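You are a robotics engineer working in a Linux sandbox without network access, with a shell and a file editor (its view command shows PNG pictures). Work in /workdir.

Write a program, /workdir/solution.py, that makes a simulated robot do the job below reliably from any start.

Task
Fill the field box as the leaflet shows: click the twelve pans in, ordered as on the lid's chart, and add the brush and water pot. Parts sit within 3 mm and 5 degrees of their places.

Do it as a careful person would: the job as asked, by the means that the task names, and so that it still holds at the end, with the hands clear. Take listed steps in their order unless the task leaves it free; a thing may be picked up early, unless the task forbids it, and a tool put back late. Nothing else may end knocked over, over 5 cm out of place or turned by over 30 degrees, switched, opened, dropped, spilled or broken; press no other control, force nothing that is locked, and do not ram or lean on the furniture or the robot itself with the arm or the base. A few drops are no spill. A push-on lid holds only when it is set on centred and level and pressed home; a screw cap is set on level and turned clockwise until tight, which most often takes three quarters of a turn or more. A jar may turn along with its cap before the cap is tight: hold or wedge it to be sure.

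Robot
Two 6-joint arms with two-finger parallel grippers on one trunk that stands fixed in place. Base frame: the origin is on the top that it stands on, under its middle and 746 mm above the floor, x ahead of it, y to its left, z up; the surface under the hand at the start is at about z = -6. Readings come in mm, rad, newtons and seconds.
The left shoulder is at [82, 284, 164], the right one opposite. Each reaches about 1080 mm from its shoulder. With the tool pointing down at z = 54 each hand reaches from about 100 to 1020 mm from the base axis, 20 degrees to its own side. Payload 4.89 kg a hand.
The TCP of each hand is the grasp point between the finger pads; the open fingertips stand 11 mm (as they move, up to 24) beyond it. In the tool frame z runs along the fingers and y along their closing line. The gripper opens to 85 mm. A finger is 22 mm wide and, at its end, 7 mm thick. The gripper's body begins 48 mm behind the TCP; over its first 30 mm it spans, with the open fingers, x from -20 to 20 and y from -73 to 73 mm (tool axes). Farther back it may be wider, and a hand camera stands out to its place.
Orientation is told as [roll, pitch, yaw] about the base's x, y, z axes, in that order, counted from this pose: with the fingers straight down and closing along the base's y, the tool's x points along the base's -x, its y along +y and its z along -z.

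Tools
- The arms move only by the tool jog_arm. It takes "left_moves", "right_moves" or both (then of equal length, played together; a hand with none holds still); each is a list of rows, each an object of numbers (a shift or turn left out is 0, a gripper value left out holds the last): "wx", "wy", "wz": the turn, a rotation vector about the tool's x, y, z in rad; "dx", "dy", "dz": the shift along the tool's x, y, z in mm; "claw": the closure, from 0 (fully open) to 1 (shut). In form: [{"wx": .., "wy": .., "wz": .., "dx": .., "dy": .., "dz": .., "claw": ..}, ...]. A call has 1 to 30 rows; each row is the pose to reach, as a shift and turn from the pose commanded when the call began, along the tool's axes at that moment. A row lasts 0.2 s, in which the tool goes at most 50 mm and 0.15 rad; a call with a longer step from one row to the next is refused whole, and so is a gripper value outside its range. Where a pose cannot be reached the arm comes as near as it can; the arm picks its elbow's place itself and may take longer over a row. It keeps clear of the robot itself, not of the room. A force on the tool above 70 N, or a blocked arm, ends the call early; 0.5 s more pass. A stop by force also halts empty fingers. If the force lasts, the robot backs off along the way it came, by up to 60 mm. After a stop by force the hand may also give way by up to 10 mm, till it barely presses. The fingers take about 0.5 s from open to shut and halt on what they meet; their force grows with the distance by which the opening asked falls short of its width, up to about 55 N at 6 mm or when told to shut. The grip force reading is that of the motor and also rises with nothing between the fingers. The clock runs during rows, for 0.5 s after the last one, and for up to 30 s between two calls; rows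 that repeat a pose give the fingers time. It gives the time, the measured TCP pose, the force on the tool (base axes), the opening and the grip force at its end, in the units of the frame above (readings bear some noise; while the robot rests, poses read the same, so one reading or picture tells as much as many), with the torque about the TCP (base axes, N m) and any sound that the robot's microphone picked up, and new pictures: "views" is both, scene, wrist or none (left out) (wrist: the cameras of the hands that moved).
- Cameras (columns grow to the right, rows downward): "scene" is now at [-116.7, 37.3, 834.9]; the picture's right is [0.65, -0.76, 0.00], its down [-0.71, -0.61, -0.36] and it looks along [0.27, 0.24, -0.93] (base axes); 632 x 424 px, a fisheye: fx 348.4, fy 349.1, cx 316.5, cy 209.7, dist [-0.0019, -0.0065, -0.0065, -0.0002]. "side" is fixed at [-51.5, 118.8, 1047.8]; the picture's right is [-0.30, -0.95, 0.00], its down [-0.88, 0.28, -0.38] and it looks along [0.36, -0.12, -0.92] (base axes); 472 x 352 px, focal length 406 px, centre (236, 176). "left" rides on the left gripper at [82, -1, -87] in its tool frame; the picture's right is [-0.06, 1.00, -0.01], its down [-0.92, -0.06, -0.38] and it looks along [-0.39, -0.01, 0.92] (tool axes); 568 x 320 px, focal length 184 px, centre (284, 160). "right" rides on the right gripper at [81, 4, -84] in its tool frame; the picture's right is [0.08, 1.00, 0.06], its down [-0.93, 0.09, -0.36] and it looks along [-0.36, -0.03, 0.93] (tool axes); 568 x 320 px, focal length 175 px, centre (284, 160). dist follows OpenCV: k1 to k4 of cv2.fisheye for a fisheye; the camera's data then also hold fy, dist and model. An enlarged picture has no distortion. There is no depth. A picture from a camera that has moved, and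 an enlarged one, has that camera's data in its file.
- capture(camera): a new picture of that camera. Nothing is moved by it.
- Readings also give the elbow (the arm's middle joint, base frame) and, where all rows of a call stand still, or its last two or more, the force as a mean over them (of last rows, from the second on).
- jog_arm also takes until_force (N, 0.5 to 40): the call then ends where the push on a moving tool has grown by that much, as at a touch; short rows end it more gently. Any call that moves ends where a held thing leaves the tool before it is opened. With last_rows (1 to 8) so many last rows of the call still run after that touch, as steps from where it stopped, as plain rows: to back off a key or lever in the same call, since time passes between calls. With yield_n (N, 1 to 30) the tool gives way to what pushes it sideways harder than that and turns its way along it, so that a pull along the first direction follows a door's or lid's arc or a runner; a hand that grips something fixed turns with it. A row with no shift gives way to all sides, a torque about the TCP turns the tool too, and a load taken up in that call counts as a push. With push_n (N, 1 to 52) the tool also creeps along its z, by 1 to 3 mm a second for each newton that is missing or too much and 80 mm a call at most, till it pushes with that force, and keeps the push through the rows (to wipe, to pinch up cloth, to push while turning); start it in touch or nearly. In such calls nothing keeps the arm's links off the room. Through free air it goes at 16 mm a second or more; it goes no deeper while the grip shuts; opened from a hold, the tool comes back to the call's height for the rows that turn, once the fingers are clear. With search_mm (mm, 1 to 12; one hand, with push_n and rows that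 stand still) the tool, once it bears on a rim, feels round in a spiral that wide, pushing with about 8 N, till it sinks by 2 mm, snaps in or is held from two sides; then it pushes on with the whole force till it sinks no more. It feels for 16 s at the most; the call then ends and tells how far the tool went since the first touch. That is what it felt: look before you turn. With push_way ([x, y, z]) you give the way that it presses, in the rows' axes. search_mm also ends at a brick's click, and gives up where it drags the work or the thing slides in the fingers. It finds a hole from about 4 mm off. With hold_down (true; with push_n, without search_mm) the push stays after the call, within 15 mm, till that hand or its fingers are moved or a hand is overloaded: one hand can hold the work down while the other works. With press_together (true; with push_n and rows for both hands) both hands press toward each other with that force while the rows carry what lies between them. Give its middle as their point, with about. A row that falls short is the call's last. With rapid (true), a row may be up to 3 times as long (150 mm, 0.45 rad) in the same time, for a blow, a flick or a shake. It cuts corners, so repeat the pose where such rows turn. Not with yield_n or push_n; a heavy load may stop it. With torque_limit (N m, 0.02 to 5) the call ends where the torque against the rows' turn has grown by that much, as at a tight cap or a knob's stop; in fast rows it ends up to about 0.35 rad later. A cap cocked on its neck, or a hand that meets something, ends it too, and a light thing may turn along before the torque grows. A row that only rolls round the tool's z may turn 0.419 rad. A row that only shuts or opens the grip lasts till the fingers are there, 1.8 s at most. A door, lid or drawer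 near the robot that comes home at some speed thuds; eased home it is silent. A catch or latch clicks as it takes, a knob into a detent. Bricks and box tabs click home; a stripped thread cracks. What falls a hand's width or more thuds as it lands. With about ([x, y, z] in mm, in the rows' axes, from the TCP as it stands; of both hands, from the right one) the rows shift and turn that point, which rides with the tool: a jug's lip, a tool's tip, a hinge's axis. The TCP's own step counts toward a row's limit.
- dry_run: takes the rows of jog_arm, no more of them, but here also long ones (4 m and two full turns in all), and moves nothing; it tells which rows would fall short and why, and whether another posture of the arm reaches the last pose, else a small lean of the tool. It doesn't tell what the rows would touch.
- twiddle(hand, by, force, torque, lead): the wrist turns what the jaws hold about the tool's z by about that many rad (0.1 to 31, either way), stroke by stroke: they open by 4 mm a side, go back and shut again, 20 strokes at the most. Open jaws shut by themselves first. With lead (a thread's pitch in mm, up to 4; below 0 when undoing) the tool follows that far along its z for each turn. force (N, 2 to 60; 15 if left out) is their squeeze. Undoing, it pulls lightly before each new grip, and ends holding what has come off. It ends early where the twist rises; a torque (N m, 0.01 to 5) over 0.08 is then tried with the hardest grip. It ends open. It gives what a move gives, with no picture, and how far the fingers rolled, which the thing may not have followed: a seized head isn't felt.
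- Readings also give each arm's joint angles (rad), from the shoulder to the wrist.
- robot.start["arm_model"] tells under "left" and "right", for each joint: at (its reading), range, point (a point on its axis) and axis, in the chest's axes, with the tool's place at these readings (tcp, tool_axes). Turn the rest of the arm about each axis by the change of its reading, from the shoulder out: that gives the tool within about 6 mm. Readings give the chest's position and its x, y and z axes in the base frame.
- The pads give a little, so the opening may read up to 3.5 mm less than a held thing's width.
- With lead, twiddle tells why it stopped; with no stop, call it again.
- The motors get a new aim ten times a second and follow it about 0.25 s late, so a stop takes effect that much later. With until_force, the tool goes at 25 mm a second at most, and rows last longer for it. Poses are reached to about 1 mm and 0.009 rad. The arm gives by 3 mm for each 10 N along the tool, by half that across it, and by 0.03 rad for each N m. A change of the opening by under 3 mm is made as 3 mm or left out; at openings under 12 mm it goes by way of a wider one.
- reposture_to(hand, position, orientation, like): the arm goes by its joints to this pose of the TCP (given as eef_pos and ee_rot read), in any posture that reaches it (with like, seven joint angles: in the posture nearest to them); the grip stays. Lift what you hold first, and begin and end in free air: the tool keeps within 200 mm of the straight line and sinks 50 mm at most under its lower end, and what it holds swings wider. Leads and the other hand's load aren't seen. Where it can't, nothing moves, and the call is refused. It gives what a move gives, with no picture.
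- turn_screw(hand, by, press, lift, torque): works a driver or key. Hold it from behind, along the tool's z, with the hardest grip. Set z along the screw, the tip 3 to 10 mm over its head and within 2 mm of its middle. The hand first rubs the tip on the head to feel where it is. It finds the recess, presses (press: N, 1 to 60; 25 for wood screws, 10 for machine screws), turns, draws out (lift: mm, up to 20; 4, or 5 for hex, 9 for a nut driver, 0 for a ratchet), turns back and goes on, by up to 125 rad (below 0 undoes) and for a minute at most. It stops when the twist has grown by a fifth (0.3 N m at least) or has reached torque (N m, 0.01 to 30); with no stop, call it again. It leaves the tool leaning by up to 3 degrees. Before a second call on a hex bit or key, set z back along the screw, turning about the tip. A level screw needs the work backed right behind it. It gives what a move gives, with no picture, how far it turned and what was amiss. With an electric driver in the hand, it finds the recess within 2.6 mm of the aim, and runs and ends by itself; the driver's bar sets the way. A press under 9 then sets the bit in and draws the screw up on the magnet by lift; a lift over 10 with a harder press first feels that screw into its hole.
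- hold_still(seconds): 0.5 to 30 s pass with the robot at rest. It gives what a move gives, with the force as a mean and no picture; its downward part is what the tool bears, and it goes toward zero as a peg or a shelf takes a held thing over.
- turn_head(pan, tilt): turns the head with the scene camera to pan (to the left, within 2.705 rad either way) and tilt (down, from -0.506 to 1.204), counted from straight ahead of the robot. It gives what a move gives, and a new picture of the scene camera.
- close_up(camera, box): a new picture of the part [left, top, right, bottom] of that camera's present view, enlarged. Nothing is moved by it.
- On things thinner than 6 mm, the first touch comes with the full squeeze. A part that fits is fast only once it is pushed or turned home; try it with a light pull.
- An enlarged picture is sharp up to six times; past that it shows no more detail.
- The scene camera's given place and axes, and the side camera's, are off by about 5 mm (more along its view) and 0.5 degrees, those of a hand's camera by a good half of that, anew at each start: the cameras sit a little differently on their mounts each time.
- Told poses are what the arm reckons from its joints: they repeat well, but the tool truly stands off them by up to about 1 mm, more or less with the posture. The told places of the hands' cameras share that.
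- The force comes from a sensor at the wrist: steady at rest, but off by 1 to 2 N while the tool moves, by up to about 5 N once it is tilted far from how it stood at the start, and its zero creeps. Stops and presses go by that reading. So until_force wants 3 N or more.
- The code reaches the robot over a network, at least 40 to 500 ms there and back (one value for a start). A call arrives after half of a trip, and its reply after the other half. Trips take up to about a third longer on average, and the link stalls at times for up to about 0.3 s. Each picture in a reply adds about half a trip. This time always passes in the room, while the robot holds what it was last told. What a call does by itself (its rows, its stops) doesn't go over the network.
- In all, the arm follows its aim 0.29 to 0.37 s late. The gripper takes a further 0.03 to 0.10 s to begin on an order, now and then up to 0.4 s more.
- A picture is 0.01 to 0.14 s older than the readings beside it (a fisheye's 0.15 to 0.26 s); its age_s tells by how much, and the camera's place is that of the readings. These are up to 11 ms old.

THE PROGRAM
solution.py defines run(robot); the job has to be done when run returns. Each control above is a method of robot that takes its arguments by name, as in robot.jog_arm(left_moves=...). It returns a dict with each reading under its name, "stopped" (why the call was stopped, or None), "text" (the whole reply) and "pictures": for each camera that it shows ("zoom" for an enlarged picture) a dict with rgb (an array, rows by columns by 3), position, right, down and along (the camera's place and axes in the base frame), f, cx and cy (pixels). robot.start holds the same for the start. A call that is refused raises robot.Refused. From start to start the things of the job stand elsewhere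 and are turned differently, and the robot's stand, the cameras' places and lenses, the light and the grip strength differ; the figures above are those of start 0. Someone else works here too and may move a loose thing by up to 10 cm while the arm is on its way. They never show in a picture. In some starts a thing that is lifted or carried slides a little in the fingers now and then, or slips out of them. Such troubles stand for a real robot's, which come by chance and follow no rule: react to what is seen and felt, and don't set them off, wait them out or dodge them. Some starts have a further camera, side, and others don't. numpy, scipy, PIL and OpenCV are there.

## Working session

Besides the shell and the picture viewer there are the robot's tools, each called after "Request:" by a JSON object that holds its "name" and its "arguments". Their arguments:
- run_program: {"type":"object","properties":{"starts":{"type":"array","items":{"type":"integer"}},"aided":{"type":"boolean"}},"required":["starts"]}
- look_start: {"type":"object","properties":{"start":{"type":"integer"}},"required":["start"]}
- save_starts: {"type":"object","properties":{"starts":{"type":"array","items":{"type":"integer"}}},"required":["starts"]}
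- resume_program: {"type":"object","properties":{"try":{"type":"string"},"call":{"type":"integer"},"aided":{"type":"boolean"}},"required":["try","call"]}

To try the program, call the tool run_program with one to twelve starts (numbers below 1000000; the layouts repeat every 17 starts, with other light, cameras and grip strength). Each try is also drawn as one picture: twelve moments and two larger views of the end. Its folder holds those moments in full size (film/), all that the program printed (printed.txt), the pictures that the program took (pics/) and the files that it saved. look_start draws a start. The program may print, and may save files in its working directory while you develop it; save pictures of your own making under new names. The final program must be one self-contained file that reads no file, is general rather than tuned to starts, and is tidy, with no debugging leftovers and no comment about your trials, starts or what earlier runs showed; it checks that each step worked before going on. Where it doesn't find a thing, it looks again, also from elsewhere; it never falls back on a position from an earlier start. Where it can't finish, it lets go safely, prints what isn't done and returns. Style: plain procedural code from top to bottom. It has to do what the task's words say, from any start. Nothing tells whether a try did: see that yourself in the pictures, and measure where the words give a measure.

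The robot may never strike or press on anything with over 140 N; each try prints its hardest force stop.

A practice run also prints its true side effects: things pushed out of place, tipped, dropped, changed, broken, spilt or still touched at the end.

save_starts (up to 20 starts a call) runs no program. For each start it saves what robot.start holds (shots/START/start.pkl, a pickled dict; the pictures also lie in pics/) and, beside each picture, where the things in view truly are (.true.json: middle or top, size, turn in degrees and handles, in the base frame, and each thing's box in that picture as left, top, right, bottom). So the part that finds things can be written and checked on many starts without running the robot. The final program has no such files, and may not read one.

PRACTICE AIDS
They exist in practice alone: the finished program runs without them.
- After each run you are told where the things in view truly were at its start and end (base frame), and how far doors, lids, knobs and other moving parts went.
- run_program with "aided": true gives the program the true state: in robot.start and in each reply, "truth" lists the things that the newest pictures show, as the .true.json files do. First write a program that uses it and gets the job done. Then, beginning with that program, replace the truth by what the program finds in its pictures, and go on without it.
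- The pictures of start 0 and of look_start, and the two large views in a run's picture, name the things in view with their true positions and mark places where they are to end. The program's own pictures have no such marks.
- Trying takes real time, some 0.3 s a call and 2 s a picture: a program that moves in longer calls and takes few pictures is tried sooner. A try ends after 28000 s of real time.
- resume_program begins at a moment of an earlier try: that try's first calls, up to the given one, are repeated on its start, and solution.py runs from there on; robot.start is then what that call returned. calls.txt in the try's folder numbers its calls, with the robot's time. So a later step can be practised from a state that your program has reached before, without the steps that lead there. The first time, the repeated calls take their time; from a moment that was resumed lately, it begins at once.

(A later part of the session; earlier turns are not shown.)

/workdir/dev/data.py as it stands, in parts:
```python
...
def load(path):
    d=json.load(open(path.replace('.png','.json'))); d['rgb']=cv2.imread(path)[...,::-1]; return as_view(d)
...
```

```bash
cd /workdir/dev; cat src/e_find.py src/f_job.py
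```

```text
def tiles(job):
    return [np.array([x, y, job.table]) for x in (150, 470) for y in (450, 150, -150, -450)]


def head_views(job):
    for hand in SIDE:
        park(job, hand)
    return [look(job, 'scene', square(tile, 180)) for tile in tiles(job)]


def overviews(job):
    """Gives views of the table, each set with the stretch that it covers: from the head, then from the hands."""
    for _ in range(2):
        yield head_views(job), np.array([310, 0, job.table]), (330, 620)
        for x, y in product((190, 440), (330, 110, -110, -330)):
            hand = 'left' if y > 0 else 'right'
            tile, stand = np.array([x, y, job.table]), np.array([340, 0.75 * y, job.table + 330])
            if travel(job, hand, level_pose(stand, SIDE[hand] * (2.4 if x < 340 else 0.7)), WIDE):
                yield [look(job, hand, square(tile, 170))], tile, (200, 200)


def map_room(job, views):
    """Notes the leaflet, the table's ends and the clear stretches of its top."""
    for point, angle, _ in spot_leaflet(views, job.table):
        slope = [[190 * up, y, 265 * up] for up in np.linspace(0, 1, 23) for y in range(-210, 211, 15)]
        job.leaflet = placed(level_pose(point, angle), slope)
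    for side in SIDE.values():
        for point, angle, _ in spot_table_edge(views, job.table, side):
            job.ends[side] = point, side * turn_z(angle)[:, 1]
    plan = plan_of(views, np.array([300, 0, job.table]), (220, 460), 3.0)
    contrast = cv2.morphologyEx(np.log(plan.rgb + 25), cv2.MORPH_GRADIENT, np.ones((2, 2), np.uint8)).max(-1)
    job.clutter = plan.points[contrast > 0.12]


def forget(job, thing):
    job.things = [other for other in job.things if other is not thing]


def is_loose(job, view, kind, pose):
    """Rules out what is printed on the leaflet, what is off the table and the parts that are in place."""
    sight = np.linspace(pose[:3], view.origin, 100)
    return (cdist(sight, job.leaflet).min() > 12
            and all((point - pose[:3]) @ outward > 0 for point, outward in job.ends.values())
            and all(apart(pose, place_of(job, part)) > 9 for part in job.parts if part.done and part.kind == kind))


def notice(job, views, centre, half, kinds):
    """Adds the loose things in the views to those that are known, and gives them."""
    seen = []
    for kind in kinds:
        for pose in FINDS[kind](views, centre, half, job.box[4]):
            view = best_view(views, pose[:3])
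            if is_loose(job, view, kind, pose) and all(apart(pose, other.pose) > 12 for other in seen):
                seen.append(SimpleNamespace(kind=kind, pose=pose, gaps=colour_gaps(job, view, pose), rims=NOWHERE))
    job.things = seen + [old for old in job.things
                         if all(old.kind != new.kind or apart(old.pose, new.pose) > 20 for new in seen)]
    return seen


def match(job, part):
    """The known thing that belongs in this place. The pans are shared out among all the empty seats at once."""
    things = [thing for thing in job.things if thing.kind == part.kind]
    if part.kind != 'pan' or not things:
        return next(iter(things), None)
    empty = [other.seat for other in job.parts if other.kind == 'pan' and not other.done]
    gaps = np.array([thing.gaps[empty] for thing in things])
    for row, column in zip(*linear_sum_assignment(np.minimum(gaps, 0.5) ** 2)):
        if empty[column] == part.seat and gaps[row, column] < 0.4:
            return things[row]
    return None


def search(job, part, outlook):
    """Looks round till the part is found; for a pan, if possible, till all pans are, so that none is mistaken."""
    def complete():
        alike = [other for other in job.parts if other.kind == part.kind and not other.done]
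        return all(match(job, other) for other in alike)

    if not complete():
        for views, centre, half in outlook:
            if views[0].camera == 'scene':
                map_room(job, views)
                follow_box(job, views)
            notice(job, views, centre, half, SHAPES)
            if complete():
                break
    if not match(job, part):
        raise RuntimeError(f'the {part.name} is nowhere to be seen')
    return match(job, part)


def follow_box(job, views, reach=130, scales=None):
    """Takes up the box's new pose if the views show that it was moved; tells whether they show it."""
    angles = job.box[3] + np.radians(np.arange(-44, 45, 2))
    spot = spot_box(views, job.box[:3], (reach + 200, reach + 200), angles, scales or job.box[4:])
    if spot:
        job.box = np.r_[spot[0], spot[1], spot[3]]
    return spot is not None


def sight_box(job, hand, facing, height, opening=None):
    """Goes over the box and measures it, following it if it was moved; gives the view of it, or None."""
    gauged = hand in job.gauge
    slack = [9, 9, 0.3, 0.1, 0] if gauged else [9, 9, 0, 0.1, 0.05]
    if gauged:
        job.box[[2, 4]] = job.gauge[hand]
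    for _ in range(4):
        middle = level_pose(job.box[:3], job.box[3] + facing)
        camera_back = job.box[4] * (83 - 25 * abs(np.sin(facing))) - 10
        stand = chained(middle, level_pose([job.lens[hand].origin[0] - camera_back, 0, height], 0))
        if not travel(job, hand, stand, opening):
            return None
        view = look(job, hand, in_box(job.box, rectangle(103, 78, 2, 0)[0]))
        values, hits = fit_box([view], job.box, slack)
        if (hits < 18 or not gauged) and follow_box(job, [view], 0, None if gauged else SIZES):
            values, hits = fit_box([view], job.box, slack)
        if hits >= (10 if gauged else 20) and apart(values, middle) < 12:
            job.box = np.r_[values[:2], job.box[2], values[3:5]]
            return view
        if travel(job, hand, raised(stand, 230 - height)):
            follow_box(job, [look(job, hand, square(job.box[:3], 300))])
    return None


def calibrate(job, hand):
    """Finds how the hand's camera sits, from three views of the box and a touch on its plate, and reads the chart.

    Fails if the box is moved meanwhile.
    """
    views, boxes = [], []
    for facing, height in ((np.pi / 2, 230), (0, 100), (np.pi, 100)):
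        views.append(sight_box(job, hand, facing, height, WIDE))
        boxes.append(job.box)
        if not views[-1]:
            return False
    box = (boxes[1] + boxes[2]) / 2
    guess = np.r_[box, (box - boxes[1])[:3] @ views[1].axes, 0, 0, 0]
    values, hits = fit_box(views, guess, [9, 9, 9, 0.1, 0.05, 4, 4, 4, 0.01, 0.01, 0.01])
    box, fix = values[:5], values[5:]
    if hits < 20 or np.linalg.norm(fix[:3]) > 15 or not SIZES[0] < box[4] < SIZES[-1]:
        return False
    chart = look(job, hand, in_box(box, rectangle(85, 60, 2, 0)[0] + [0, 130, 0]))
    job.chart[hand] = read_chart([corrected(chart, fix)], box)
    plate = raised(level_pose(in_box(box, [-12, 0, -1]), box[3] + np.pi), fingertip(0))
    shift(job, hand, raised(plate, 35), 0)
    error = lower(job, hand, raised(plate, -15), 2) - 15
    shift(job, hand, raised(plate, HOVER), settle=0)
    if abs(error) > 12 or not sight_box(job, hand, np.pi, 100, WIDE) or apart(job.box, boxes[2]) > 2:
        return False
    job.box = box + [0, 0, error, 0, 0]
    job.fix[hand] = fix + np.r_[error * views[0].axes[2], 0, 0, 0]
    job.gauge[hand] = job.box[[2, 4]]
    job.table = job.box[2] - 6 * job.box[4]
    return True


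def find_box(job):
    for views, centre, half in overviews(job):
        if views[0].camera == 'scene':
            map_room(job, views)
        spot = spot_box(views, centre, half, np.radians(np.arange(-180, 180, 3)), SIZES[1:-1])
        if spot:
            job.box = np.r_[spot[0], spot[1], spot[3]]
            return
    raise RuntimeError('the box is nowhere to be seen')


def set_up(job):
    """Clears the view, finds the box, brings the three cameras into agreement on it and takes stock."""
    for hand in sorted(SIDE, key=lambda hand: -SIDE[hand] * job.pose[hand][1]):
        move(job, hand, [np.r_[job.pose[hand][:2], 350, job.pose[hand][3:]]], WIDE, settle=0)
    for hand in sorted(SIDE, key=lambda hand: SIDE[hand] * job.pose[hand][1]):
        move(job, hand, [rest_pose(hand)])
    job.lens['scene'] = as_view(job.robot.turn_head(pan=0, tilt=1.15)['pictures']['scene'])
    for _ in range(4):
        find_box(job)
        if all(hand in job.fix or calibrate(job, hand) for hand in SIDE):
            break
    else:
        raise RuntimeError('the box could not be measured')
    views = head_views(job)
    spot = spot_box(views, job.box[:3], (220, 220), job.box[3:4], job.box[4:])
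    if spot and apart(spot[0], job.box) < 30:
        job.fix['scene'] = np.r_[(job.box[:3] - spot[0]) @ views[0].axes, 0, 0, 0]
        views = [corrected(view, job.fix['scene']) for view in views]
    map_room(job, views)
    follow_box(job, views)
    job.chart['scene'] = read_chart(views, job.box)
    notice(job, views, np.array([310, 0, job.table]), (330, 620), SHAPES)


def grip_on(job, part, thing, hand, turn, lean, slide):
    """One way to take the thing. It is direct if the thing can go into the box as it is then held."""
    shape, s = SHAPES[thing.kind], job.box[4]
    crosswise = thing.kind == 'pan' and abs(np.sin(turn)) > 0.5
    width = s * (np.ptp(shape.ends) if crosswise else shape.width)
    direct = not (crosswise or lean or slide)
    along = part.off_centre * (SIDE[hand] if thing.kind == 'pan' else np.cos(turn)) if direct else slide - 13 * lean
    depth = shape.grip_depth * s - 9 * abs(lean)
    tips = chained(chained(thing.pose, level_pose([0, 0, 0], turn)), np.array([along, 0, -depth, 0, lean, 0]))
    pose = chained(tips, level_pose([0, 0, fingertip(width)], 0))
    return SimpleNamespace(hand=hand, pose=pose, width=width, direct=direct, lean=lean, slide=slide)


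def approach(job, part, thing):
    """Chooses the best grip within reach and takes the open hand above it."""
    points = obstacles(job, thing)

    def cost(grip):
        arm_room = min(arm_gap(job, grip.hand, raised(grip.pose, up), points) for up in (0, HOVER))
        finger_room = finger_gap(grip.pose, grip.width + 10, np.vstack([points, thing.rims]))
        swing = abs(unwound(job, grip.hand, grip.pose)[5] - job.pose[grip.hand][5])
        misses = [np.cos(grip.pose[5] - pose[5]) ** 2 + np.allclose(grip.pose[3:], pose[3:], atol=0.15)
                  for pose in job.missed if apart(pose, grip.pose) < 25]
        return (3 * (not grip.direct) + 3 * abs(grip.lean) + (grip.slide != 0) + 0.1 * swing
                + 0.5 * (job.busy != grip.hand) + np.clip(-SIDE[grip.hand] * thing.pose[1] / 50, 0, 6)
                + 0.5 * max(5 - arm_room, 0) + 2 * max(1.5 - finger_room, 0) + 6 * (finger_room < -1)
                + 2 * sum(misses))

    shape = SHAPES[thing.kind]
    turns = np.linspace(0, 2 * np.pi, shape.turns, endpoint=False)
    grips = [grip_on(job, part, thing, *choice) for choice in product(SIDE, turns, LEANS, shape.slides)]
    for grip in sorted(grips, key=cost):
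        if travel(job, grip.hand, raised(grip.pose, HOVER), WIDE, grip.pose):
            return grip
    raise RuntimeError(f'the {part.name} is out of reach')


def rims_near(job, view, thing, half):
    """Points on the trays' rims round the thing. A tray's outline is its foot from outside, its rim from inside."""
    known = np.vstack([obstacles(job) - [0, 0, down] for down in (0, 5, 10)])
    rims = []
    for height, side in ((job.table, -1), (job.table + TRAY_RIM, 1)):
        plan = plan_of([view], np.r_[thing.pose[:2], height], (half, half), 1.0)
        warmth = cv2.GaussianBlur(np.log((plan.rgb[..., 0] + 8) / (plan.rgb[..., 2] + 8)), (0, 0), 1)
        slope = np.stack([*np.gradient(warmth)[::-1], 0 * warmth], -1)
        steep = np.linalg.norm(slope, axis=-1)
        edge = plan.seen & (steep > 0.09) & (side * (slope * (plan.points - view.origin)).sum(-1) > 0)
        points, outward = plan.points[edge], slope[edge] / steep[edge][:, None]
        new = (cdist(points, on_level(view, project(view, known), height)).min(1) > 4) & ~over_box(job, points)
        rims += [points[new], points[new] - 4 * outward[new]]
    return np.vstack(rims) * [1, 1, 0] + [0, 0, job.table + TRAY_RIM]


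def inspect(job, hand, thing):
    """Measures the thing under the hand from two sides; gives None if it is not there."""
    above, views = job.pose[hand], []
    half = 110 if thing.kind == 'brush' else 70
    for aside in (-45, 45):
        if travel(job, hand, chained(above, level_pose([0, aside * SIDE[hand] * np.sign(np.cos(above[5])), 0], 0))):
            views.append(look(job, hand, thing.pose[:3] + circle(half)))
            break
    shift(job, hand, above)
    views.append(look(job, hand, thing.pose[:3] + circle(half)))
    forget(job, thing)
    seen = notice(job, views[-1:], np.r_[thing.pose[:2], job.table], (half, half), [thing.kind])
    found = min(seen, key=lambda other: apart(other.pose, thing.pose), default=None)
    if not found or apart(found.pose, thing.pose) > 30:
        return None
    sight = views[-1].origin - found.pose[:3]
    slack = [5, 5, 10, 0.3 * (thing.kind == 'pan'), 0.3, 0.2]
    fits = [FITS[found.kind](views, found.pose + level_pose(sight * up / sight[2], 0), slack, job.box[4])
            for up in (0, 8, 16)]
    found.pose, quality = max(fits, key=lambda fit: fit[1])
    if quality < 0.55:
        forget(job, found)
        return None
    if found.kind == 'pan' and np.hypot(*found.pose[3:5]) < 0.13:
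        found.pose[3:5] = 0
    found.rims = rims_near(job, views[-1], found, half - 25)
    return found


def pick_up(job, part, thing):
    """Looks at the thing closely and lifts it; tells whether it is in the hand."""
    thing = inspect(job, approach(job, part, thing).hand, thing)
    if not thing or match(job, part) is not thing:
        return False
    grip = approach(job, part, thing)
    hand = grip.hand
    shift(job, hand, raised(grip.pose, 35), grip.width + 10)
    short = lower(job, hand, grip.pose, 4)
    if short < 2:
        shift(job, hand, raised(grip.pose, short + 0.5 if job.reading['stopped'] else 0), 0)
    if short >= 2 or not -3.5 < width_of(job, hand) - grip.width < 2:
        job.missed.append(grip.pose)
        let_go(job, hand, grip.width + 10)
        return False
    job.held = SimpleNamespace(thing=thing, grip=grip, pose=chained(inverse(job.pose[hand]), thing.pose))
    forget(job, thing)
    shift(job, hand, raised(grip.pose, HOVER), step=20, settle=0)
    return still_held(job)


def still_held(job):
    if job.held and width_of(job, job.held.grip.hand) < 4:
        job.held = None
    return job.held is not None


def let_go(job, hand, opening):
    shift(job, hand, job.pose[hand], opening)
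    job.held = None
    shift(job, hand, raised(job.pose[hand], HOVER), step=15, settle=0)


def measure_held(job):
    """Looks how the thing sits in the fingers; tells whether it could be made out."""
    hand, kind = job.held.grip.hand, job.held.thing.kind
    tool = job.pose[hand]
    guess = chained(tool, job.held.pose)
    view = look(job, hand, guess[:3] + circle(25 - SHAPES[kind].ends[0]))
    slack = [4, 4, 0.3, 0, 0.005, 0.05] if kind == 'brush' else [4, 4, 6, 0.02, 0.3, 0.05]
    pose, quality = FITS[kind]([view], guess, slack, job.box[4])
    if quality > 0.55:
        job.held.pose = chained(inverse(tool), pose)
    return quality > 0.55


def tool_for(job, pose):
    """The tool's pose that puts the held thing at this pose, or at one that looks the same."""
    hand, kind = job.held.grip.hand, job.held.thing.kind
    turns = np.linspace(0, 2 * np.pi, {'pan': 2, 'brush': 1, 'pot': 72}[kind], endpoint=False)
    tools = [chained(chained(pose, level_pose([0, 0, 0], turn)), inverse(job.held.pose)) for turn in turns]
    return max(tools, key=lambda tool: SIDE[hand] * np.cos(tool[5] - pose[5]))


def set_down(job):
    """Puts the held thing on a clear spot within easy reach."""
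    hand, thing = job.held.grip.hand, job.held.thing
    points = np.vstack([obstacles(job), job.clutter])[:, :2]
    height = job.table + SHAPES[thing.kind].height * job.box[4]
    spots = [level_pose([x, SIDE[hand] * y, height], yaw) for x in range(180, 421, 20) for y in range(-200, 301, 20)
             for yaw in ((0, -np.pi / 2) if thing.kind == 'brush' else (-np.pi / 2,))]

    def cost(spot):
        room = cdist(outline_of(job, thing.kind, spot)[::4, :2], points).min()
        return -min(room, 35) + 0.02 * apart(spot, np.array([330, SIDE[hand] * 150]))

    for spot in sorted(spots, key=cost)[:30]:
        goal = tool_for(job, spot)
        if travel(job, hand, raised(goal, HOVER), onward=goal) and lower(job, hand, raised(goal, -6), 3) < 22:
            thing.pose = chained(job.pose[hand], job.held.pose)
            job.things.insert(0, thing)
            let_go(job, hand, width_of(job, hand) + 10)
        if not still_held(job):
            return
        shift(job, hand, np.r_[job.pose[hand][:2], goal[2] + HOVER, job.pose[hand][3:]])
    raise RuntimeError('there is no clear spot to set a part down')


def press_home(job, part, goal):
    """Lowers the part into its place and presses, a pan till it clicks; tells whether it is home."""
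    hand = job.held.grip.hand
    job.heard = ''
    if not shift(job, hand, raised(goal, 16)):
        return False
    unloaded = force_on(job, hand)
    lower(job, hand, raised(goal, -4), 1.5)
    aim = job.pose[hand][:3]
    for _ in range(16):
        sunk = job.pose[hand][2] - goal[2] < 3.5
        force = force_on(job, hand) - unloaded
        enough = 15 if not sunk else 60 if part.kind == 'pan' else 0
        if 'snap' in job.heard or not still_held(job) or force[2] > enough:
            break
        # The arm bends sideways under the load, so each step also gives way to the side force.
        step = np.r_[force[:2] / 6, -2.2]
        shift(job, hand, job.pose[hand] + level_pose(step, 0), settle=0)
        aim = job.pose[hand][:3] if job.reading['stopped'] else aim + step
    shift(job, hand, job.pose[hand] + level_pose(job.pose[hand][:3] - aim, 0), step=4, settle=0)
    return 'snap' in job.heard if part.kind == 'pan' else sunk


def put_in(job, part):
    """Carries the held part to its place and seats it, or else sets it down to be taken anew."""
    hand = job.held.grip.hand
    for _ in range(2 if job.held.grip.direct else 0):
        goal = tool_for(job, place_of(job, part))
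        height = goal[2] - job.box[2] + HOVER - 5
        if not (sight_box(job, hand, goal[5] - job.box[3], height) and still_held(job) and measure_held(job)):
            break
        goal = tool_for(job, place_of(job, part))
        tips = goal[2] - fingertip(job.held.grip.width) - 11 * abs(goal[4])
        if abs(goal[3:5]).max() > 0.15 or tips < job.box[2] + 3.3:
            break
        if shift(job, hand, raised(goal, 35), settle=0) and press_home(job, part, goal):
            let_go(job, hand, width_of(job, hand) + 6)
            return True
        shift(job, hand, np.r_[job.pose[hand][:2], goal[2] + HOVER, job.pose[hand][3:]], step=15)
        if not still_held(job):
            break
    if still_held(job):
        set_down(job)
    return False


def check(job, hand, parts):
    """Looks whether these parts sit in their places."""
    if not sight_box(job, hand, np.pi * (hand == 'right'), 100, WIDE):
        raise RuntimeError('the box is not to be seen any more')
    for part in parts:
        place = place_of(job, part)
        if part.kind == 'pot':
            travel(job, hand, job.pose[hand] + level_pose(place[:3] - job.box[:3], 0))
        view = look(job, hand, place[:3] + circle(25 - SHAPES[part.kind].ends[0]))
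        pose, quality = FITS[part.kind]([view], place, [3, 3, 0.5, 0.02, 0.05, 0.1], job.box[4])
        miss = chained(inverse(place), pose)
        part.done = quality > 0.55 and np.linalg.norm(miss[:3]) < 2.5 and np.linalg.norm(miss[3:]) < 0.08


def fill_in(job, part):
    outlook = overviews(job)
    for _ in range(12):
        if pick_up(job, part, search(job, part, outlook)) and put_in(job, part):
            check(job, job.busy, [part])
        if part.done:
            return
    raise RuntimeError(f'the {part.name} would not go in')


def list_parts():
    """The parts in the leaflet's order, each with its place in the box."""
    parts = [dict(kind='pan', name=f'pan {column + 1} of the {"back" if row > 0 else "front"} row', seat=seat,
                  place=[(column - 2.5) * 23.6, 30.2 * row, 11], off_centre=OFF_CENTRE[column])
             for seat, (row, column) in enumerate(SEATS)]
    parts.append(dict(kind='brush', name='brush', place=[-20.2, 0, 12.7], off_centre=8))
    parts.append(dict(kind='pot', name='water pot', place=[114.7, 0, 33], off_centre=0))
    return [SimpleNamespace(done=False, **part) for part in parts]


def begin(robot):
    job = SimpleNamespace(robot=robot, reading=robot.start, heard='', parts=list_parts(), things=[], held=None,
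                          busy=None, box=None, table=0.0, leaflet=NOWHERE, missed=[], clutter=None, ends={},
                          pose={}, shoulder={}, lens={}, fix={}, gauge={}, chart={})
    for hand in SIDE:
        job.pose[hand] = read_pose(job, hand)
        job.shoulder[hand] = np.add(robot.start['chest position'], robot.start['arm_model'][hand]['point'][0])
        view = as_view(robot.start['pictures'].get(hand) or robot.capture(camera=hand)['pictures'][hand])
        axes = tool_axes(job.pose[hand])
        view.origin, view.axes = axes.T @ (view.origin - job.pose[hand][:3]), axes.T @ view.axes
        job.lens[hand] = view
    return job


def run(robot):
    job = begin(robot)
    try:
        set_up(job)
        for part in job.parts:
            fill_in(job, part)
        check(job, job.busy, job.parts)
    except (RuntimeError, robot.Refused) as trouble:
        print('Stopped:', trouble)
    for hand in SIDE:
        park(job, hand)
    missing = [part.name for part in job.parts if not part.done]
    print('Not in place: ' + ', '.join(missing) if missing else 'The field box is filled.')
```

```bash
cd /workdir/dev; cat debug.py build.sh ed.py lg.sh sm.py pv.py data.py; ls; ls ..; ls ../runs | tail -40
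```

```text
import time as _time, pickle as _pickle
np.set_printoptions(suppress=True, precision=2, linewidth=250, floatmode='maxprec')
_LOG = open('log.txt', 'w'); _T = {}; _J = []; _N = [0]; _PICS = [0]
def _log(*a): print(_N[0], *a, file=_LOG, flush=True)
def _f(v):
    if isinstance(v, np.ndarray): return '[' + ' '.join(f'{x:.1f}' if i < 3 else f'{x:.3f}' for i, x in enumerate(v.ravel()[:11])) + ']'
    if isinstance(v, (float, np.floating)): return f'{v:.2f}'
    if isinstance(v, (tuple, list)): return '(' + ', '.join(map(_f, v)) + ')'
    if isinstance(v, SimpleNamespace):
        d = vars(v)
        if 'robot' in d: return ''
        if 'rgb' in d: return f"view{d.get('call', '')}"
        if 'name' in d: return v.name
        if 'gaps' in d: return f'{v.kind}{_f(v.pose)}' + (f'#{v.gaps.argmin()}:{v.gaps.min():.2f}/{np.sort(v.gaps)[1]:.2f}' if v.kind == 'pan' else '') + _err(v.kind, v.pose)
        if 'slide' in d: return f'grip {v.hand} w{v.width:.0f} yaw {v.pose[5]:.2f} lean {v.lean} slide {v.slide} {v.direct}'
    return str(v)[:30]
def _err(kind, pose):
    c = placed(pose, _J[0].box[4] * np.array({'pan': [0, 0, -5.2], 'brush': [20.2, 0, 0], 'pot': [0, 0, -17]}[kind]))
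    ts = [t for n, t in _T.items() if n.endswith(kind)]
    if not ts: return ''
    t = min(ts, key=lambda t: np.linalg.norm(c - t['centre']))
    return f" ERR {t['name'][:6]} {_f(c - t['centre'])} {np.degrees(wrap(pose[5] - np.radians(t['yaw']), np.pi if kind == 'pan' else 2 * np.pi)):.0f} tilt {t['tilt']}"
def _wrap(name, before=False, extra=None):
    fn = globals()[name]
    def g(*a, **k):
        if before: _log('>', name, *map(_f, a))
        t = _time.process_time(); r = fn(*a, **k); t = _time.process_time() - t
        _log(name, *map(_f, a), '->', _f(r), extra(a, r) if extra else '', f'({t:.1f}s)' if t > 2 and not before else '')
        return r
    globals()[name] = g
for _n in 'approach inspect press_home lower'.split(): _wrap(_n)
for _n in 'fill_in set_down put_in pick_up'.split(): _wrap(_n, _n in ('fill_in', 'set_down'))
for _n in 'sight_box follow_box find_box'.split(): _wrap(_n, extra=lambda a, r: _f(a[0].box))
_wrap('calibrate', extra=lambda a, r: _f(a[0].box) + _f(a[0].fix.get(a[1])))
_wrap('map_room', extra=lambda a, r: _f(a[0].leaflet[14:15]) + _f(list(a[0].ends.values())) + str(len(a[0].clutter)))
_wrap('check', extra=lambda a, r: str([p.done for p in a[2]]).replace('np.', ''))
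_wrap('measure_held', extra=lambda a, r: _f(a[0].held.pose))
_notice = notice
def notice(job, views, *a):
    r = _notice(job, views, *a); _log('notice', _f(views[:1]), len(r), *['\n      ' + _f(t) for t in r]); return r
for _k in FITS:
    def _g(views, guess, slack, s, k=_k, fn=FITS[_k]):
        r = fn(views, guess, slack, s); _FITS.append((k, [v.call for v in views], guess, slack, s, r, dict(_T))); _log('   fit', k, _f(views), 'moved', _f(chained(inverse(guess), r[0])), 'q', _f(r[1]), _err(k, r[0])); return r
    FITS[_k] = _g
_look = look
def look(job, cam, pts):
    v = _look(job, cam, pts); v.call = _N[0]; _VIEWS[v.call] = (_PICS[0], {k: x for k, x in vars(v).items() if k != 'rgb'}, None if job.box is None else job.box.copy(), job.table); _PICS[0] += 1; return v
_FITS = []; _VIEWS = {}; _V = [0]
_press = press_home
def press_home(*a):
    _V[0] = 1
    try: return _press(*a)
    finally: _V[0] = 0
_begin = begin
def begin(robot):
    job = _begin(robot); _J.append(job)
    class Spy:
        def __getattr__(s, n):
            def f(**k):
                _N[0] += 1; r = getattr(robot, n)(**k)
                for t in r.get('truth', []): _T[t['name']] = t
                h = 'left' if 'left_moves' in k else 'right'
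                if n == 'dry_run' and 'fall short' in r['text']: _log('   dry', r['text'][27:90].replace('\n', ' '))
                if n == 'jog_arm':
                    F = r[h + '_wrist_force']
                    if r['stopped'] or r.get('heard') or np.linalg.norm(F) > 4 or _V[0]:
                        _log('   jog', h, r[h + '_eef_pos'], F, r[h + '_width'], str(r.get('heard') or '').upper(), 'touch' if 'as much as' in str(r['stopped']) else 'STOP ' + r['stopped'][:130] if r['stopped'] else '')
                return r
            return f
    job.robot = Spy(); return job
_run = run
def run(robot):
    try: _run(robot)
    finally: _pickle.dump(_VIEWS, open('views.pkl', 'wb')); _pickle.dump(_FITS, open('fits.pkl', 'wb'))

_COLLECT = True
_still = still_held
def still_held(job):
    held = job.held; r = _still(job)
    if held and not r:
        _log('LOST', held.thing.kind, _f(job.pose[held.grip.hand]), 'from', _f(held.thing.pose), 'boxXY', _f((job.pose[held.grip.hand][:3] - job.box[:3]) @ turn_z(job.box[3])))
    return r
_fill = fill_in
_NAMES = dict(zip([(r, c) for r in (1, -1) for c in range(6)], 'primrose,marigold,vermilion,magenta,violet,cobalt,turquoise,leaf green,buff,sepia,slate,lamp black'.split(',')))
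def _true(part): return _T.get({'brush': 'travel brush', 'pot': 'steel water pot'}.get(part.kind) or _NAMES[SEATS[part.seat]] + ' paint pan')
if _COLLECT:
    _put = put_in
    def put_in(job, part):
        n = len(job.things); r = _put(job, part)
        if not r and len(job.things) == n:
            V = head_views(job); t = _true(part); c = np.array(t['centre'])
            _log('LANDED', t, 'boxXY', _f((c - job.box[:3]) @ turn_z(job.box[3])), _f(V[:1]))
            if part.kind != 'brush' and t['tilt'] > 10:
                h = 'left' if c[1] > 0 else 'right'
                for dy in (-45, 0):
                    if travel(job, h, level_pose(c + [0, dy * SIDE[h], 78], 0), WIDE): _log('CLOSE', _f(look(job, h, c + circle(70))))
                raise KeyError
        return r
    def fill_in(job, part):
        try: _fill(job, part)
        except KeyError: print('skipped', part.name); job.parts = [p for p in job.parts if p is not part]
_pick = pick_up
def pick_up(job, *a):
    n = len(job.missed); r = _pick(job, *a)
    if len(job.missed) > n: _log('MISSED')
    return r
_let = let_go
def let_go(job, hand, *a):
    _log('   let_go width', width_of(job, hand)); return _let(job, hand, *a)
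_move = move; _LEAF = [None]
def move(job, hand, goals, *a, **k):
    P = split_way(job.pose[hand], goals, 25, 0.15)
    G = np.array([(lambda b, r: cdist(b, job.leaflet).min(1) - r)(*arm_balls(job, hand, p)) for p in P])
    if G.min() < 3: _log('   TIGHT', hand, f'{G.min():.0f} ball', G.min(0).argmin(), _f(P[G.min(1).argmin()]))
    t = _T.get('field box leaflet')
    if t and t['centre'] != _LEAF[0]:
        if _LEAF[0]: _log('LEAFLET MOVED', _LEAF[0], t['centre'])
        _LEAF[0] = t['centre']
    return _move(job, hand, goals, *a, **k)
cd /workdir/dev; if [ "$1" = final ]; then cat src/*.py > ../solution.py; else cat src/*.py debug.py > ../solution.py; fi; python3 -m py_compile ../solution.py; wc -l ../solution.py
import glob
def rep(old,new,count=1):
    hits=[f for f in glob.glob('/workdir/dev/src/*.py') if old in open(f).read()]
    assert len(hits)==1,(len(hits),old)
    s=open(hits[0]).read(); assert count==0 or s.count(old)==count,(s.count(old),old)
    open(hits[0],'w').write(s.replace(old,new))
def fn(name,new):
    import re
    for f in glob.glob('/workdir/dev/src/*.py'):
        s=open(f).read(); m=re.search(r'^def '+name+r'\(.*?(?=\n\n\n|\n?\Z)',s,flags=re.S|re.M)
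        if m:
            open(f,'w').write(s[:m.start()]+new.strip('\n')+s[m.end():] if new.strip() else s[:m.start()-3]+s[m.end():] if m.start()>3 else s[:m.start()]+s[m.end()+3:]); return
    raise KeyError(name)
# lg.sh run from to
awk -v a=$2 -v b=$3 '/^[0-9]/{n=$1} n>=a && n<=b' /workdir/runs/$1/log.txt | grep -v '^      ' | grep -v ' dry ' | grep -v 'map_room' | sed 's/(view[0-9]*, view[0-9]*, view.*view[0-9]*)/(scene)/; s/ of the / /; s/ row//; s/0\.000/0/g; s/^\([0-9]* approach\).*->/\1/; s/^\([0-9]* inspect\).*->/\1/; s/  */ /g' | cut -c1-${4:-150}
import re,sys,glob
# one-line summary of unusual events per run
for f in sorted(glob.glob('/workdir/runs/'+sys.argv[1]+'/log.txt'),key=lambda f:int(re.search(r'start(\d+)',f)[1])):
    L=open(f).read().split('\n'); ev=[]
    for l in L:
        n=l.split(' ')[0]
        if 'LOST' in l: ev.append(n+':LOST')
        elif ' STOP ' in l and 'held thing left' not in l: ev.append(n+':STOP')
        elif re.search(r'press_home.*-> False',l): ev.append(n+':press')
        elif re.search(r' inspect.*-> None',l): ev.append(n+':gone')
        elif re.search(r'measure_held.*-> False',l): ev.append(n+':held')
        elif re.search(r'sight_box.*-> None',l): ev.append(n+':sight')
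        elif re.search(r'calibrate.*-> False',l): ev.append(n+':cal')
        elif re.search(r' check .*False',l): ev.append(n+':check')
        elif 'LEAFLET' in l: ev.append(n+':LEAFLET')
        elif 'TIGHT' in l and int(l.split()[3])<-5: ev.append(n+':t'+l.split()[3])
        elif 'MISSED' in l: ev.append(n+':miss')
        elif '> set_down' in l: ev.append('r')
    print(f.split('/')[-2],L[-2].split(' ')[0],*ev)
from data import *
# pv.py run cols call...
save('a.png',[cv2.putText(runview(*(c.split(':')[0],int(c.split(':')[1])) if ':' in c else (sys.argv[1],int(c))).rgb.astype(np.uint8).copy(),c,(3,12),0,.45,(255,255,0),1) for c in sys.argv[3:]],int(sys.argv[2]))
import pickle,glob,re,numpy as np,sys,cv2
np.set_printoptions(suppress=True,linewidth=200,precision=2)
for f in sorted(glob.glob('/workdir/dev/src/*.py')): exec(compile(open(f).read(),f,'exec'))
def sets(only=None):
    fs=sorted(glob.glob('/workdir/runs/*/D.pkl'),key=lambda f:int(re.search(r'start(\d+)',f)[1]))
    for f in fs:
        n=int(re.search(r'start(\d+)',f)[1])
        if only and n not in only: continue
        P=pickle.load(open(f,'rb'))['pics']
        for v in P.values(): v.rgb=v.rgb.astype(np.float32)
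        yield n,P
def save(name,ims,cols):
    H=max(i.shape[0] for i in ims);W=max(i.shape[1] for i in ims);rows=-(-len(ims)//cols)
    M=np.zeros((rows*H,cols*W,3),np.uint8)
    for k,i in enumerate(ims):
        i=np.clip(np.nan_to_num(i),0,255).astype(np.uint8)
        M[k//cols*H:k//cols*H+i.shape[0],k%cols*W:k%cols*W+i.shape[1]]=i if i.ndim==3 else i[...,None]
    cv2.imwrite('/workdir/dev/'+name,M[...,::-1])
import json
def load(path):
    d=json.load(open(path.replace('.png','.json'))); d['rgb']=cv2.imread(path)[...,::-1]; return as_view(d)
def runview(run,call):
    d=glob.glob(f'/workdir/runs/{run}')[0]; i,cam,box,table=pickle.load(open(d+'/views.pkl','rb'))[call]
    f=sorted(glob.glob(d+'/pics/*zoom.png'),key=lambda f:int(f.split('/')[-1].split('_')[0]))[i]
    return SimpleNamespace(**cam,rgb=cv2.imread(f)[...,::-1].astype(np.float32),box=box,table=table,file=f)
def fits(runs,kind):
    for d in sorted(glob.glob(f'/workdir/runs/{runs}/fits.pkl')):
        run=d.split('/')[-2]; last=None
        for k,calls,guess,slack,s,r,T in pickle.load(open(d,'rb')):
            if k==kind and calls!=last: yield run,calls,[runview(run,c) for c in calls],guess,slack,s,r,T
            last=calls
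def dots(v,pts,col=(255,0,255),im=None,r=0):
    im=v.rgb.astype(np.uint8).copy() if im is None else im
    for p in project(v,pts): cv2.circle(im,(int(p[0]),int(p[1])),r,col,-1)
    return im
a.png
b.png
build.sh
cal.pkl
col.pkl
data.py
debug.py
e1.py
e2.py
e3.py
e4.py
e5.py
e6.py
ed.py
fit0.py
last.sh
lg.sh
lib.py
lib2.py
m1.png
m2.png
m3.png
mean.npy
mont.py
ortho.py
press.py
pv.py
sm.py
src
src_v0
src_v1
summ.py
summ2.py
summ3.py
t.py
t2.py
t3.py
t4.py
t5.py
t6.py
t7.py
t8.py
t9.py
x0.pkl
__pycache__
dev
pics
runs
shots
solution.py
start0
010_start6
010_start7
010_start8
010_start9
011_start0
012_start0
013_start0
014_start0
015_start0
016_start0
017_start0
017_start1
017_start2
017_start3
017_start4
017_start5
018_start3
019_start1
019_start2
019_start3
019_start4
019_start5
020_start4
021_start2
022_start5
023_start10
023_start2
023_start3
023_start5
023_start6
023_start7
023_start8
023_start9
024_start2
025_start10
025_start5
025_start6
025_start7
025_start8
025_start9
```

View /workdir/start0/pics/000_side.png

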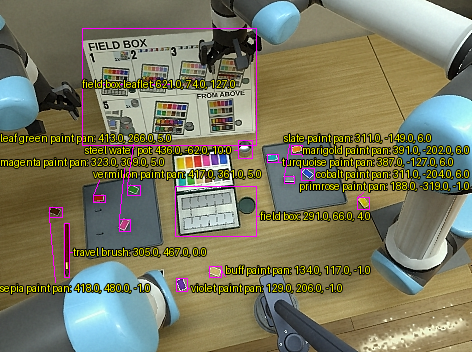

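```bash
cd /workdir; python3 dev/sm.py '025*'; ls runs/025_start5 runs/025_start5/film | head -30; sh dev/lg.sh 025_start5 0 2000 | grep -n 'set_down' | head -5; cat shots/0/pics/*scene.true.json | python3 -c "
import json,sys
d=json.load(sys.stdin)
for t in (d if isinstance(d,list) else d['things']): print(t)" | cut -c1-260
```

```text
025_start5 418 r r r r r r r r r r r r r r
025_start6 629 r r r r
025_start7 1313 r 127:sight 127:LOST 159:miss 172:miss 186:miss 205:miss 224:miss r 356:sight 356:LOST r 474:sight 474:LOST r r r r r 656:gone r r r r r 892:press 905:press r 935:press 947:press r 978:press 991:press r 1021:press 1033:press r r 1082:press 1095:press r 1125:press 1137:press r 1168:press 1181:press r 1211:press 1223:press r 1253:press 1265:press r 1295:press 1307:press r
025_start8 1180 r r r r 328:miss 347:gone r r r r r 1024:miss 1038:miss 1053:miss 1067:miss 1085:miss 1101:miss 1115:miss 1130:miss 1144:miss 1152:gone 1166:miss 1180:miss
025_start9 972 r r r r r r r r r 793:check 822:check 863:check 904:press 916:press r
025_start10 1491 45:STOP r r r r r r 321:gone r r r r r r r r r r r r r r r 891:press 898:LOST r r r r r r r r r 1203:LOST r r r 1312:press 1324:STOP 1329:press r r r r r r r r r
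runs/025_start5:
calls.txt
film
film.png
fits.pkl
log.txt
pics
printed.txt
solution.py
views.pkl

runs/025_start5/film:
00_0s.png
01_33s.png
02_63s.png
03_86s.png
04_122s.png
05_155s.png
06_206s.png
07_262s.png
08_328s.png
09_407s.png
10_536s.png
11_645s.png
36:72 > set_down 
40:77 set_down -> None 
75:117 > set_down 
79:122 set_down -> None 
117:210 > set_down 
{'name': 'field box', 'centre': [291.0, 66.0, 4.0], 'size': [213.0, 118.0, 19.0], 'yaw': -100.0, 'tilt': 0, 'foot_top_z': [-6.0, 13.0], 'box': [366, 168, 438, 242]}
{'name': 'travel brush', 'centre': [305.0, 467.0, 0.0], 'size': [143.0, 11.0, 11.0], 'yaw': 172.0, 'tilt': 0, 'foot_top_z': [-6.0, 5.0], 'box': [291, 108, 318, 130]}
{'name': 'steel water pot', 'centre': [436.0, -62.0, 10.0], 'size': [39.0, 39.0, 32.0], 'yaw': -48.0, 'tilt': 0, 'foot_top_z': [-6.0, 26.0], 'box': [464, 189, 482, 207]}
{'name': 'primrose paint pan', 'centre': [188.0, -319.0, -1.0], 'size': [18.0, 28.0, 10.0], 'yaw': -76.0, 'tilt': 0, 'foot_top_z': [-6.0, 4.0], 'box': [491, 320, 502, 334]}
{'name': 'marigold paint pan', 'centre': [391.0, -202.0, 6.0], 'size': [18.0, 28.0, 10.0], 'yaw': 177.0, 'tilt': 0, 'foot_top_z': [1.0, 10.0], 'box': [497, 236, 508, 248]}
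{'name': 'vermilion paint pan', 'centre': [417.0, 361.0, 5.0], 'size': [18.0, 28.0, 10.0], 'yaw': 164.0, 'tilt': 0, 'foot_top_z': [0.0, 10.0], 'box': [347, 111, 356, 122]}
{'name': 'magenta paint pan', 'centre': [323.0, 309.0, 5.0], 'size': [18.0, 28.0, 10.0], 'yaw': 50.0, 'tilt': 0, 'foot_top_z': [0.0, 10.0], 'box': [340, 144, 350, 151]}
{'name': 'violet paint pan', 'centre': [129.0, 206.0, -1.0], 'size': [18.0, 28.0, 10.0], 'yaw': -83.0, 'tilt': 0, 'foot_top_z': [-6.0, 4.0], 'box': [323, 214, 335, 227]}
{'name': 'cobalt paint pan', 'centre': [311.0, -204.0, 6.0], 'size': [18.0, 28.0, 10.0], 'yaw': 119.0, 'tilt': 0, 'foot_top_z': [1.0, 10.0], 'box': [486, 259, 494, 271]}
{'name': 'turquoise paint pan', 'centre': [387.0, -127.0, 6.0], 'size': [18.0, 28.0, 10.0], 'yaw': 169.0, 'tilt': 0, 'foot_top_z': [1.0, 10.0], 'box': [477, 220, 488, 233]}
{'name': 'leaf green paint pan', 'centre': [413.0, 266.0, 5.0], 'size': [18.0, 28.0, 10.0], 'yaw': -41.0, 'tilt': 0, 'foot_top_z': [0.0, 10.0], 'box': [371, 131, 380, 141]}
{'name': 'buff paint pan', 'centre': [134.0, 117.0, -1.0], 'size': [18.0, 28.0, 10.0], 'yaw': -39.0, 'tilt': 0, 'foot_top_z': [-6.0, 4.0], 'box': [352, 234, 363, 247]}
{'name': 'sepia paint pan', 'centre': [418.0, 480.0, -1.0], 'size': [18.0, 28.0, 10.0], 'yaw': 144.0, 'tilt': 0, 'foot_top_z': [-6.0, 4.0]}
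{'name': 'slate paint pan', 'centre': [311.0, -149.0, 6.0], 'size': [18.0, 28.0, 10.0], 'yaw': -16.0, 'tilt': 0, 'foot_top_z': [1.0, 10.0], 'box': [470, 246, 481, 259]}
{'name': 'lamp black paint pan', 'centre': [166.0, 252.0, -1.0], 'size': [18.0, 28.0, 10.0], 'yaw': 76.0, 'tilt': 0, 'foot_top_z': [-6.0, 4.0], 'box': [320, 194, 331, 205]}
{'name': 'field box leaflet', 'centre': [621.0, 74.0, 127.0], 'size': [420.0, 193.0, 265.0], 'yaw': -102.0, 'tilt': 0, 'foot_top_z': [-6.0, 260.0], 'box': [390, 17, 564, 201]}
```

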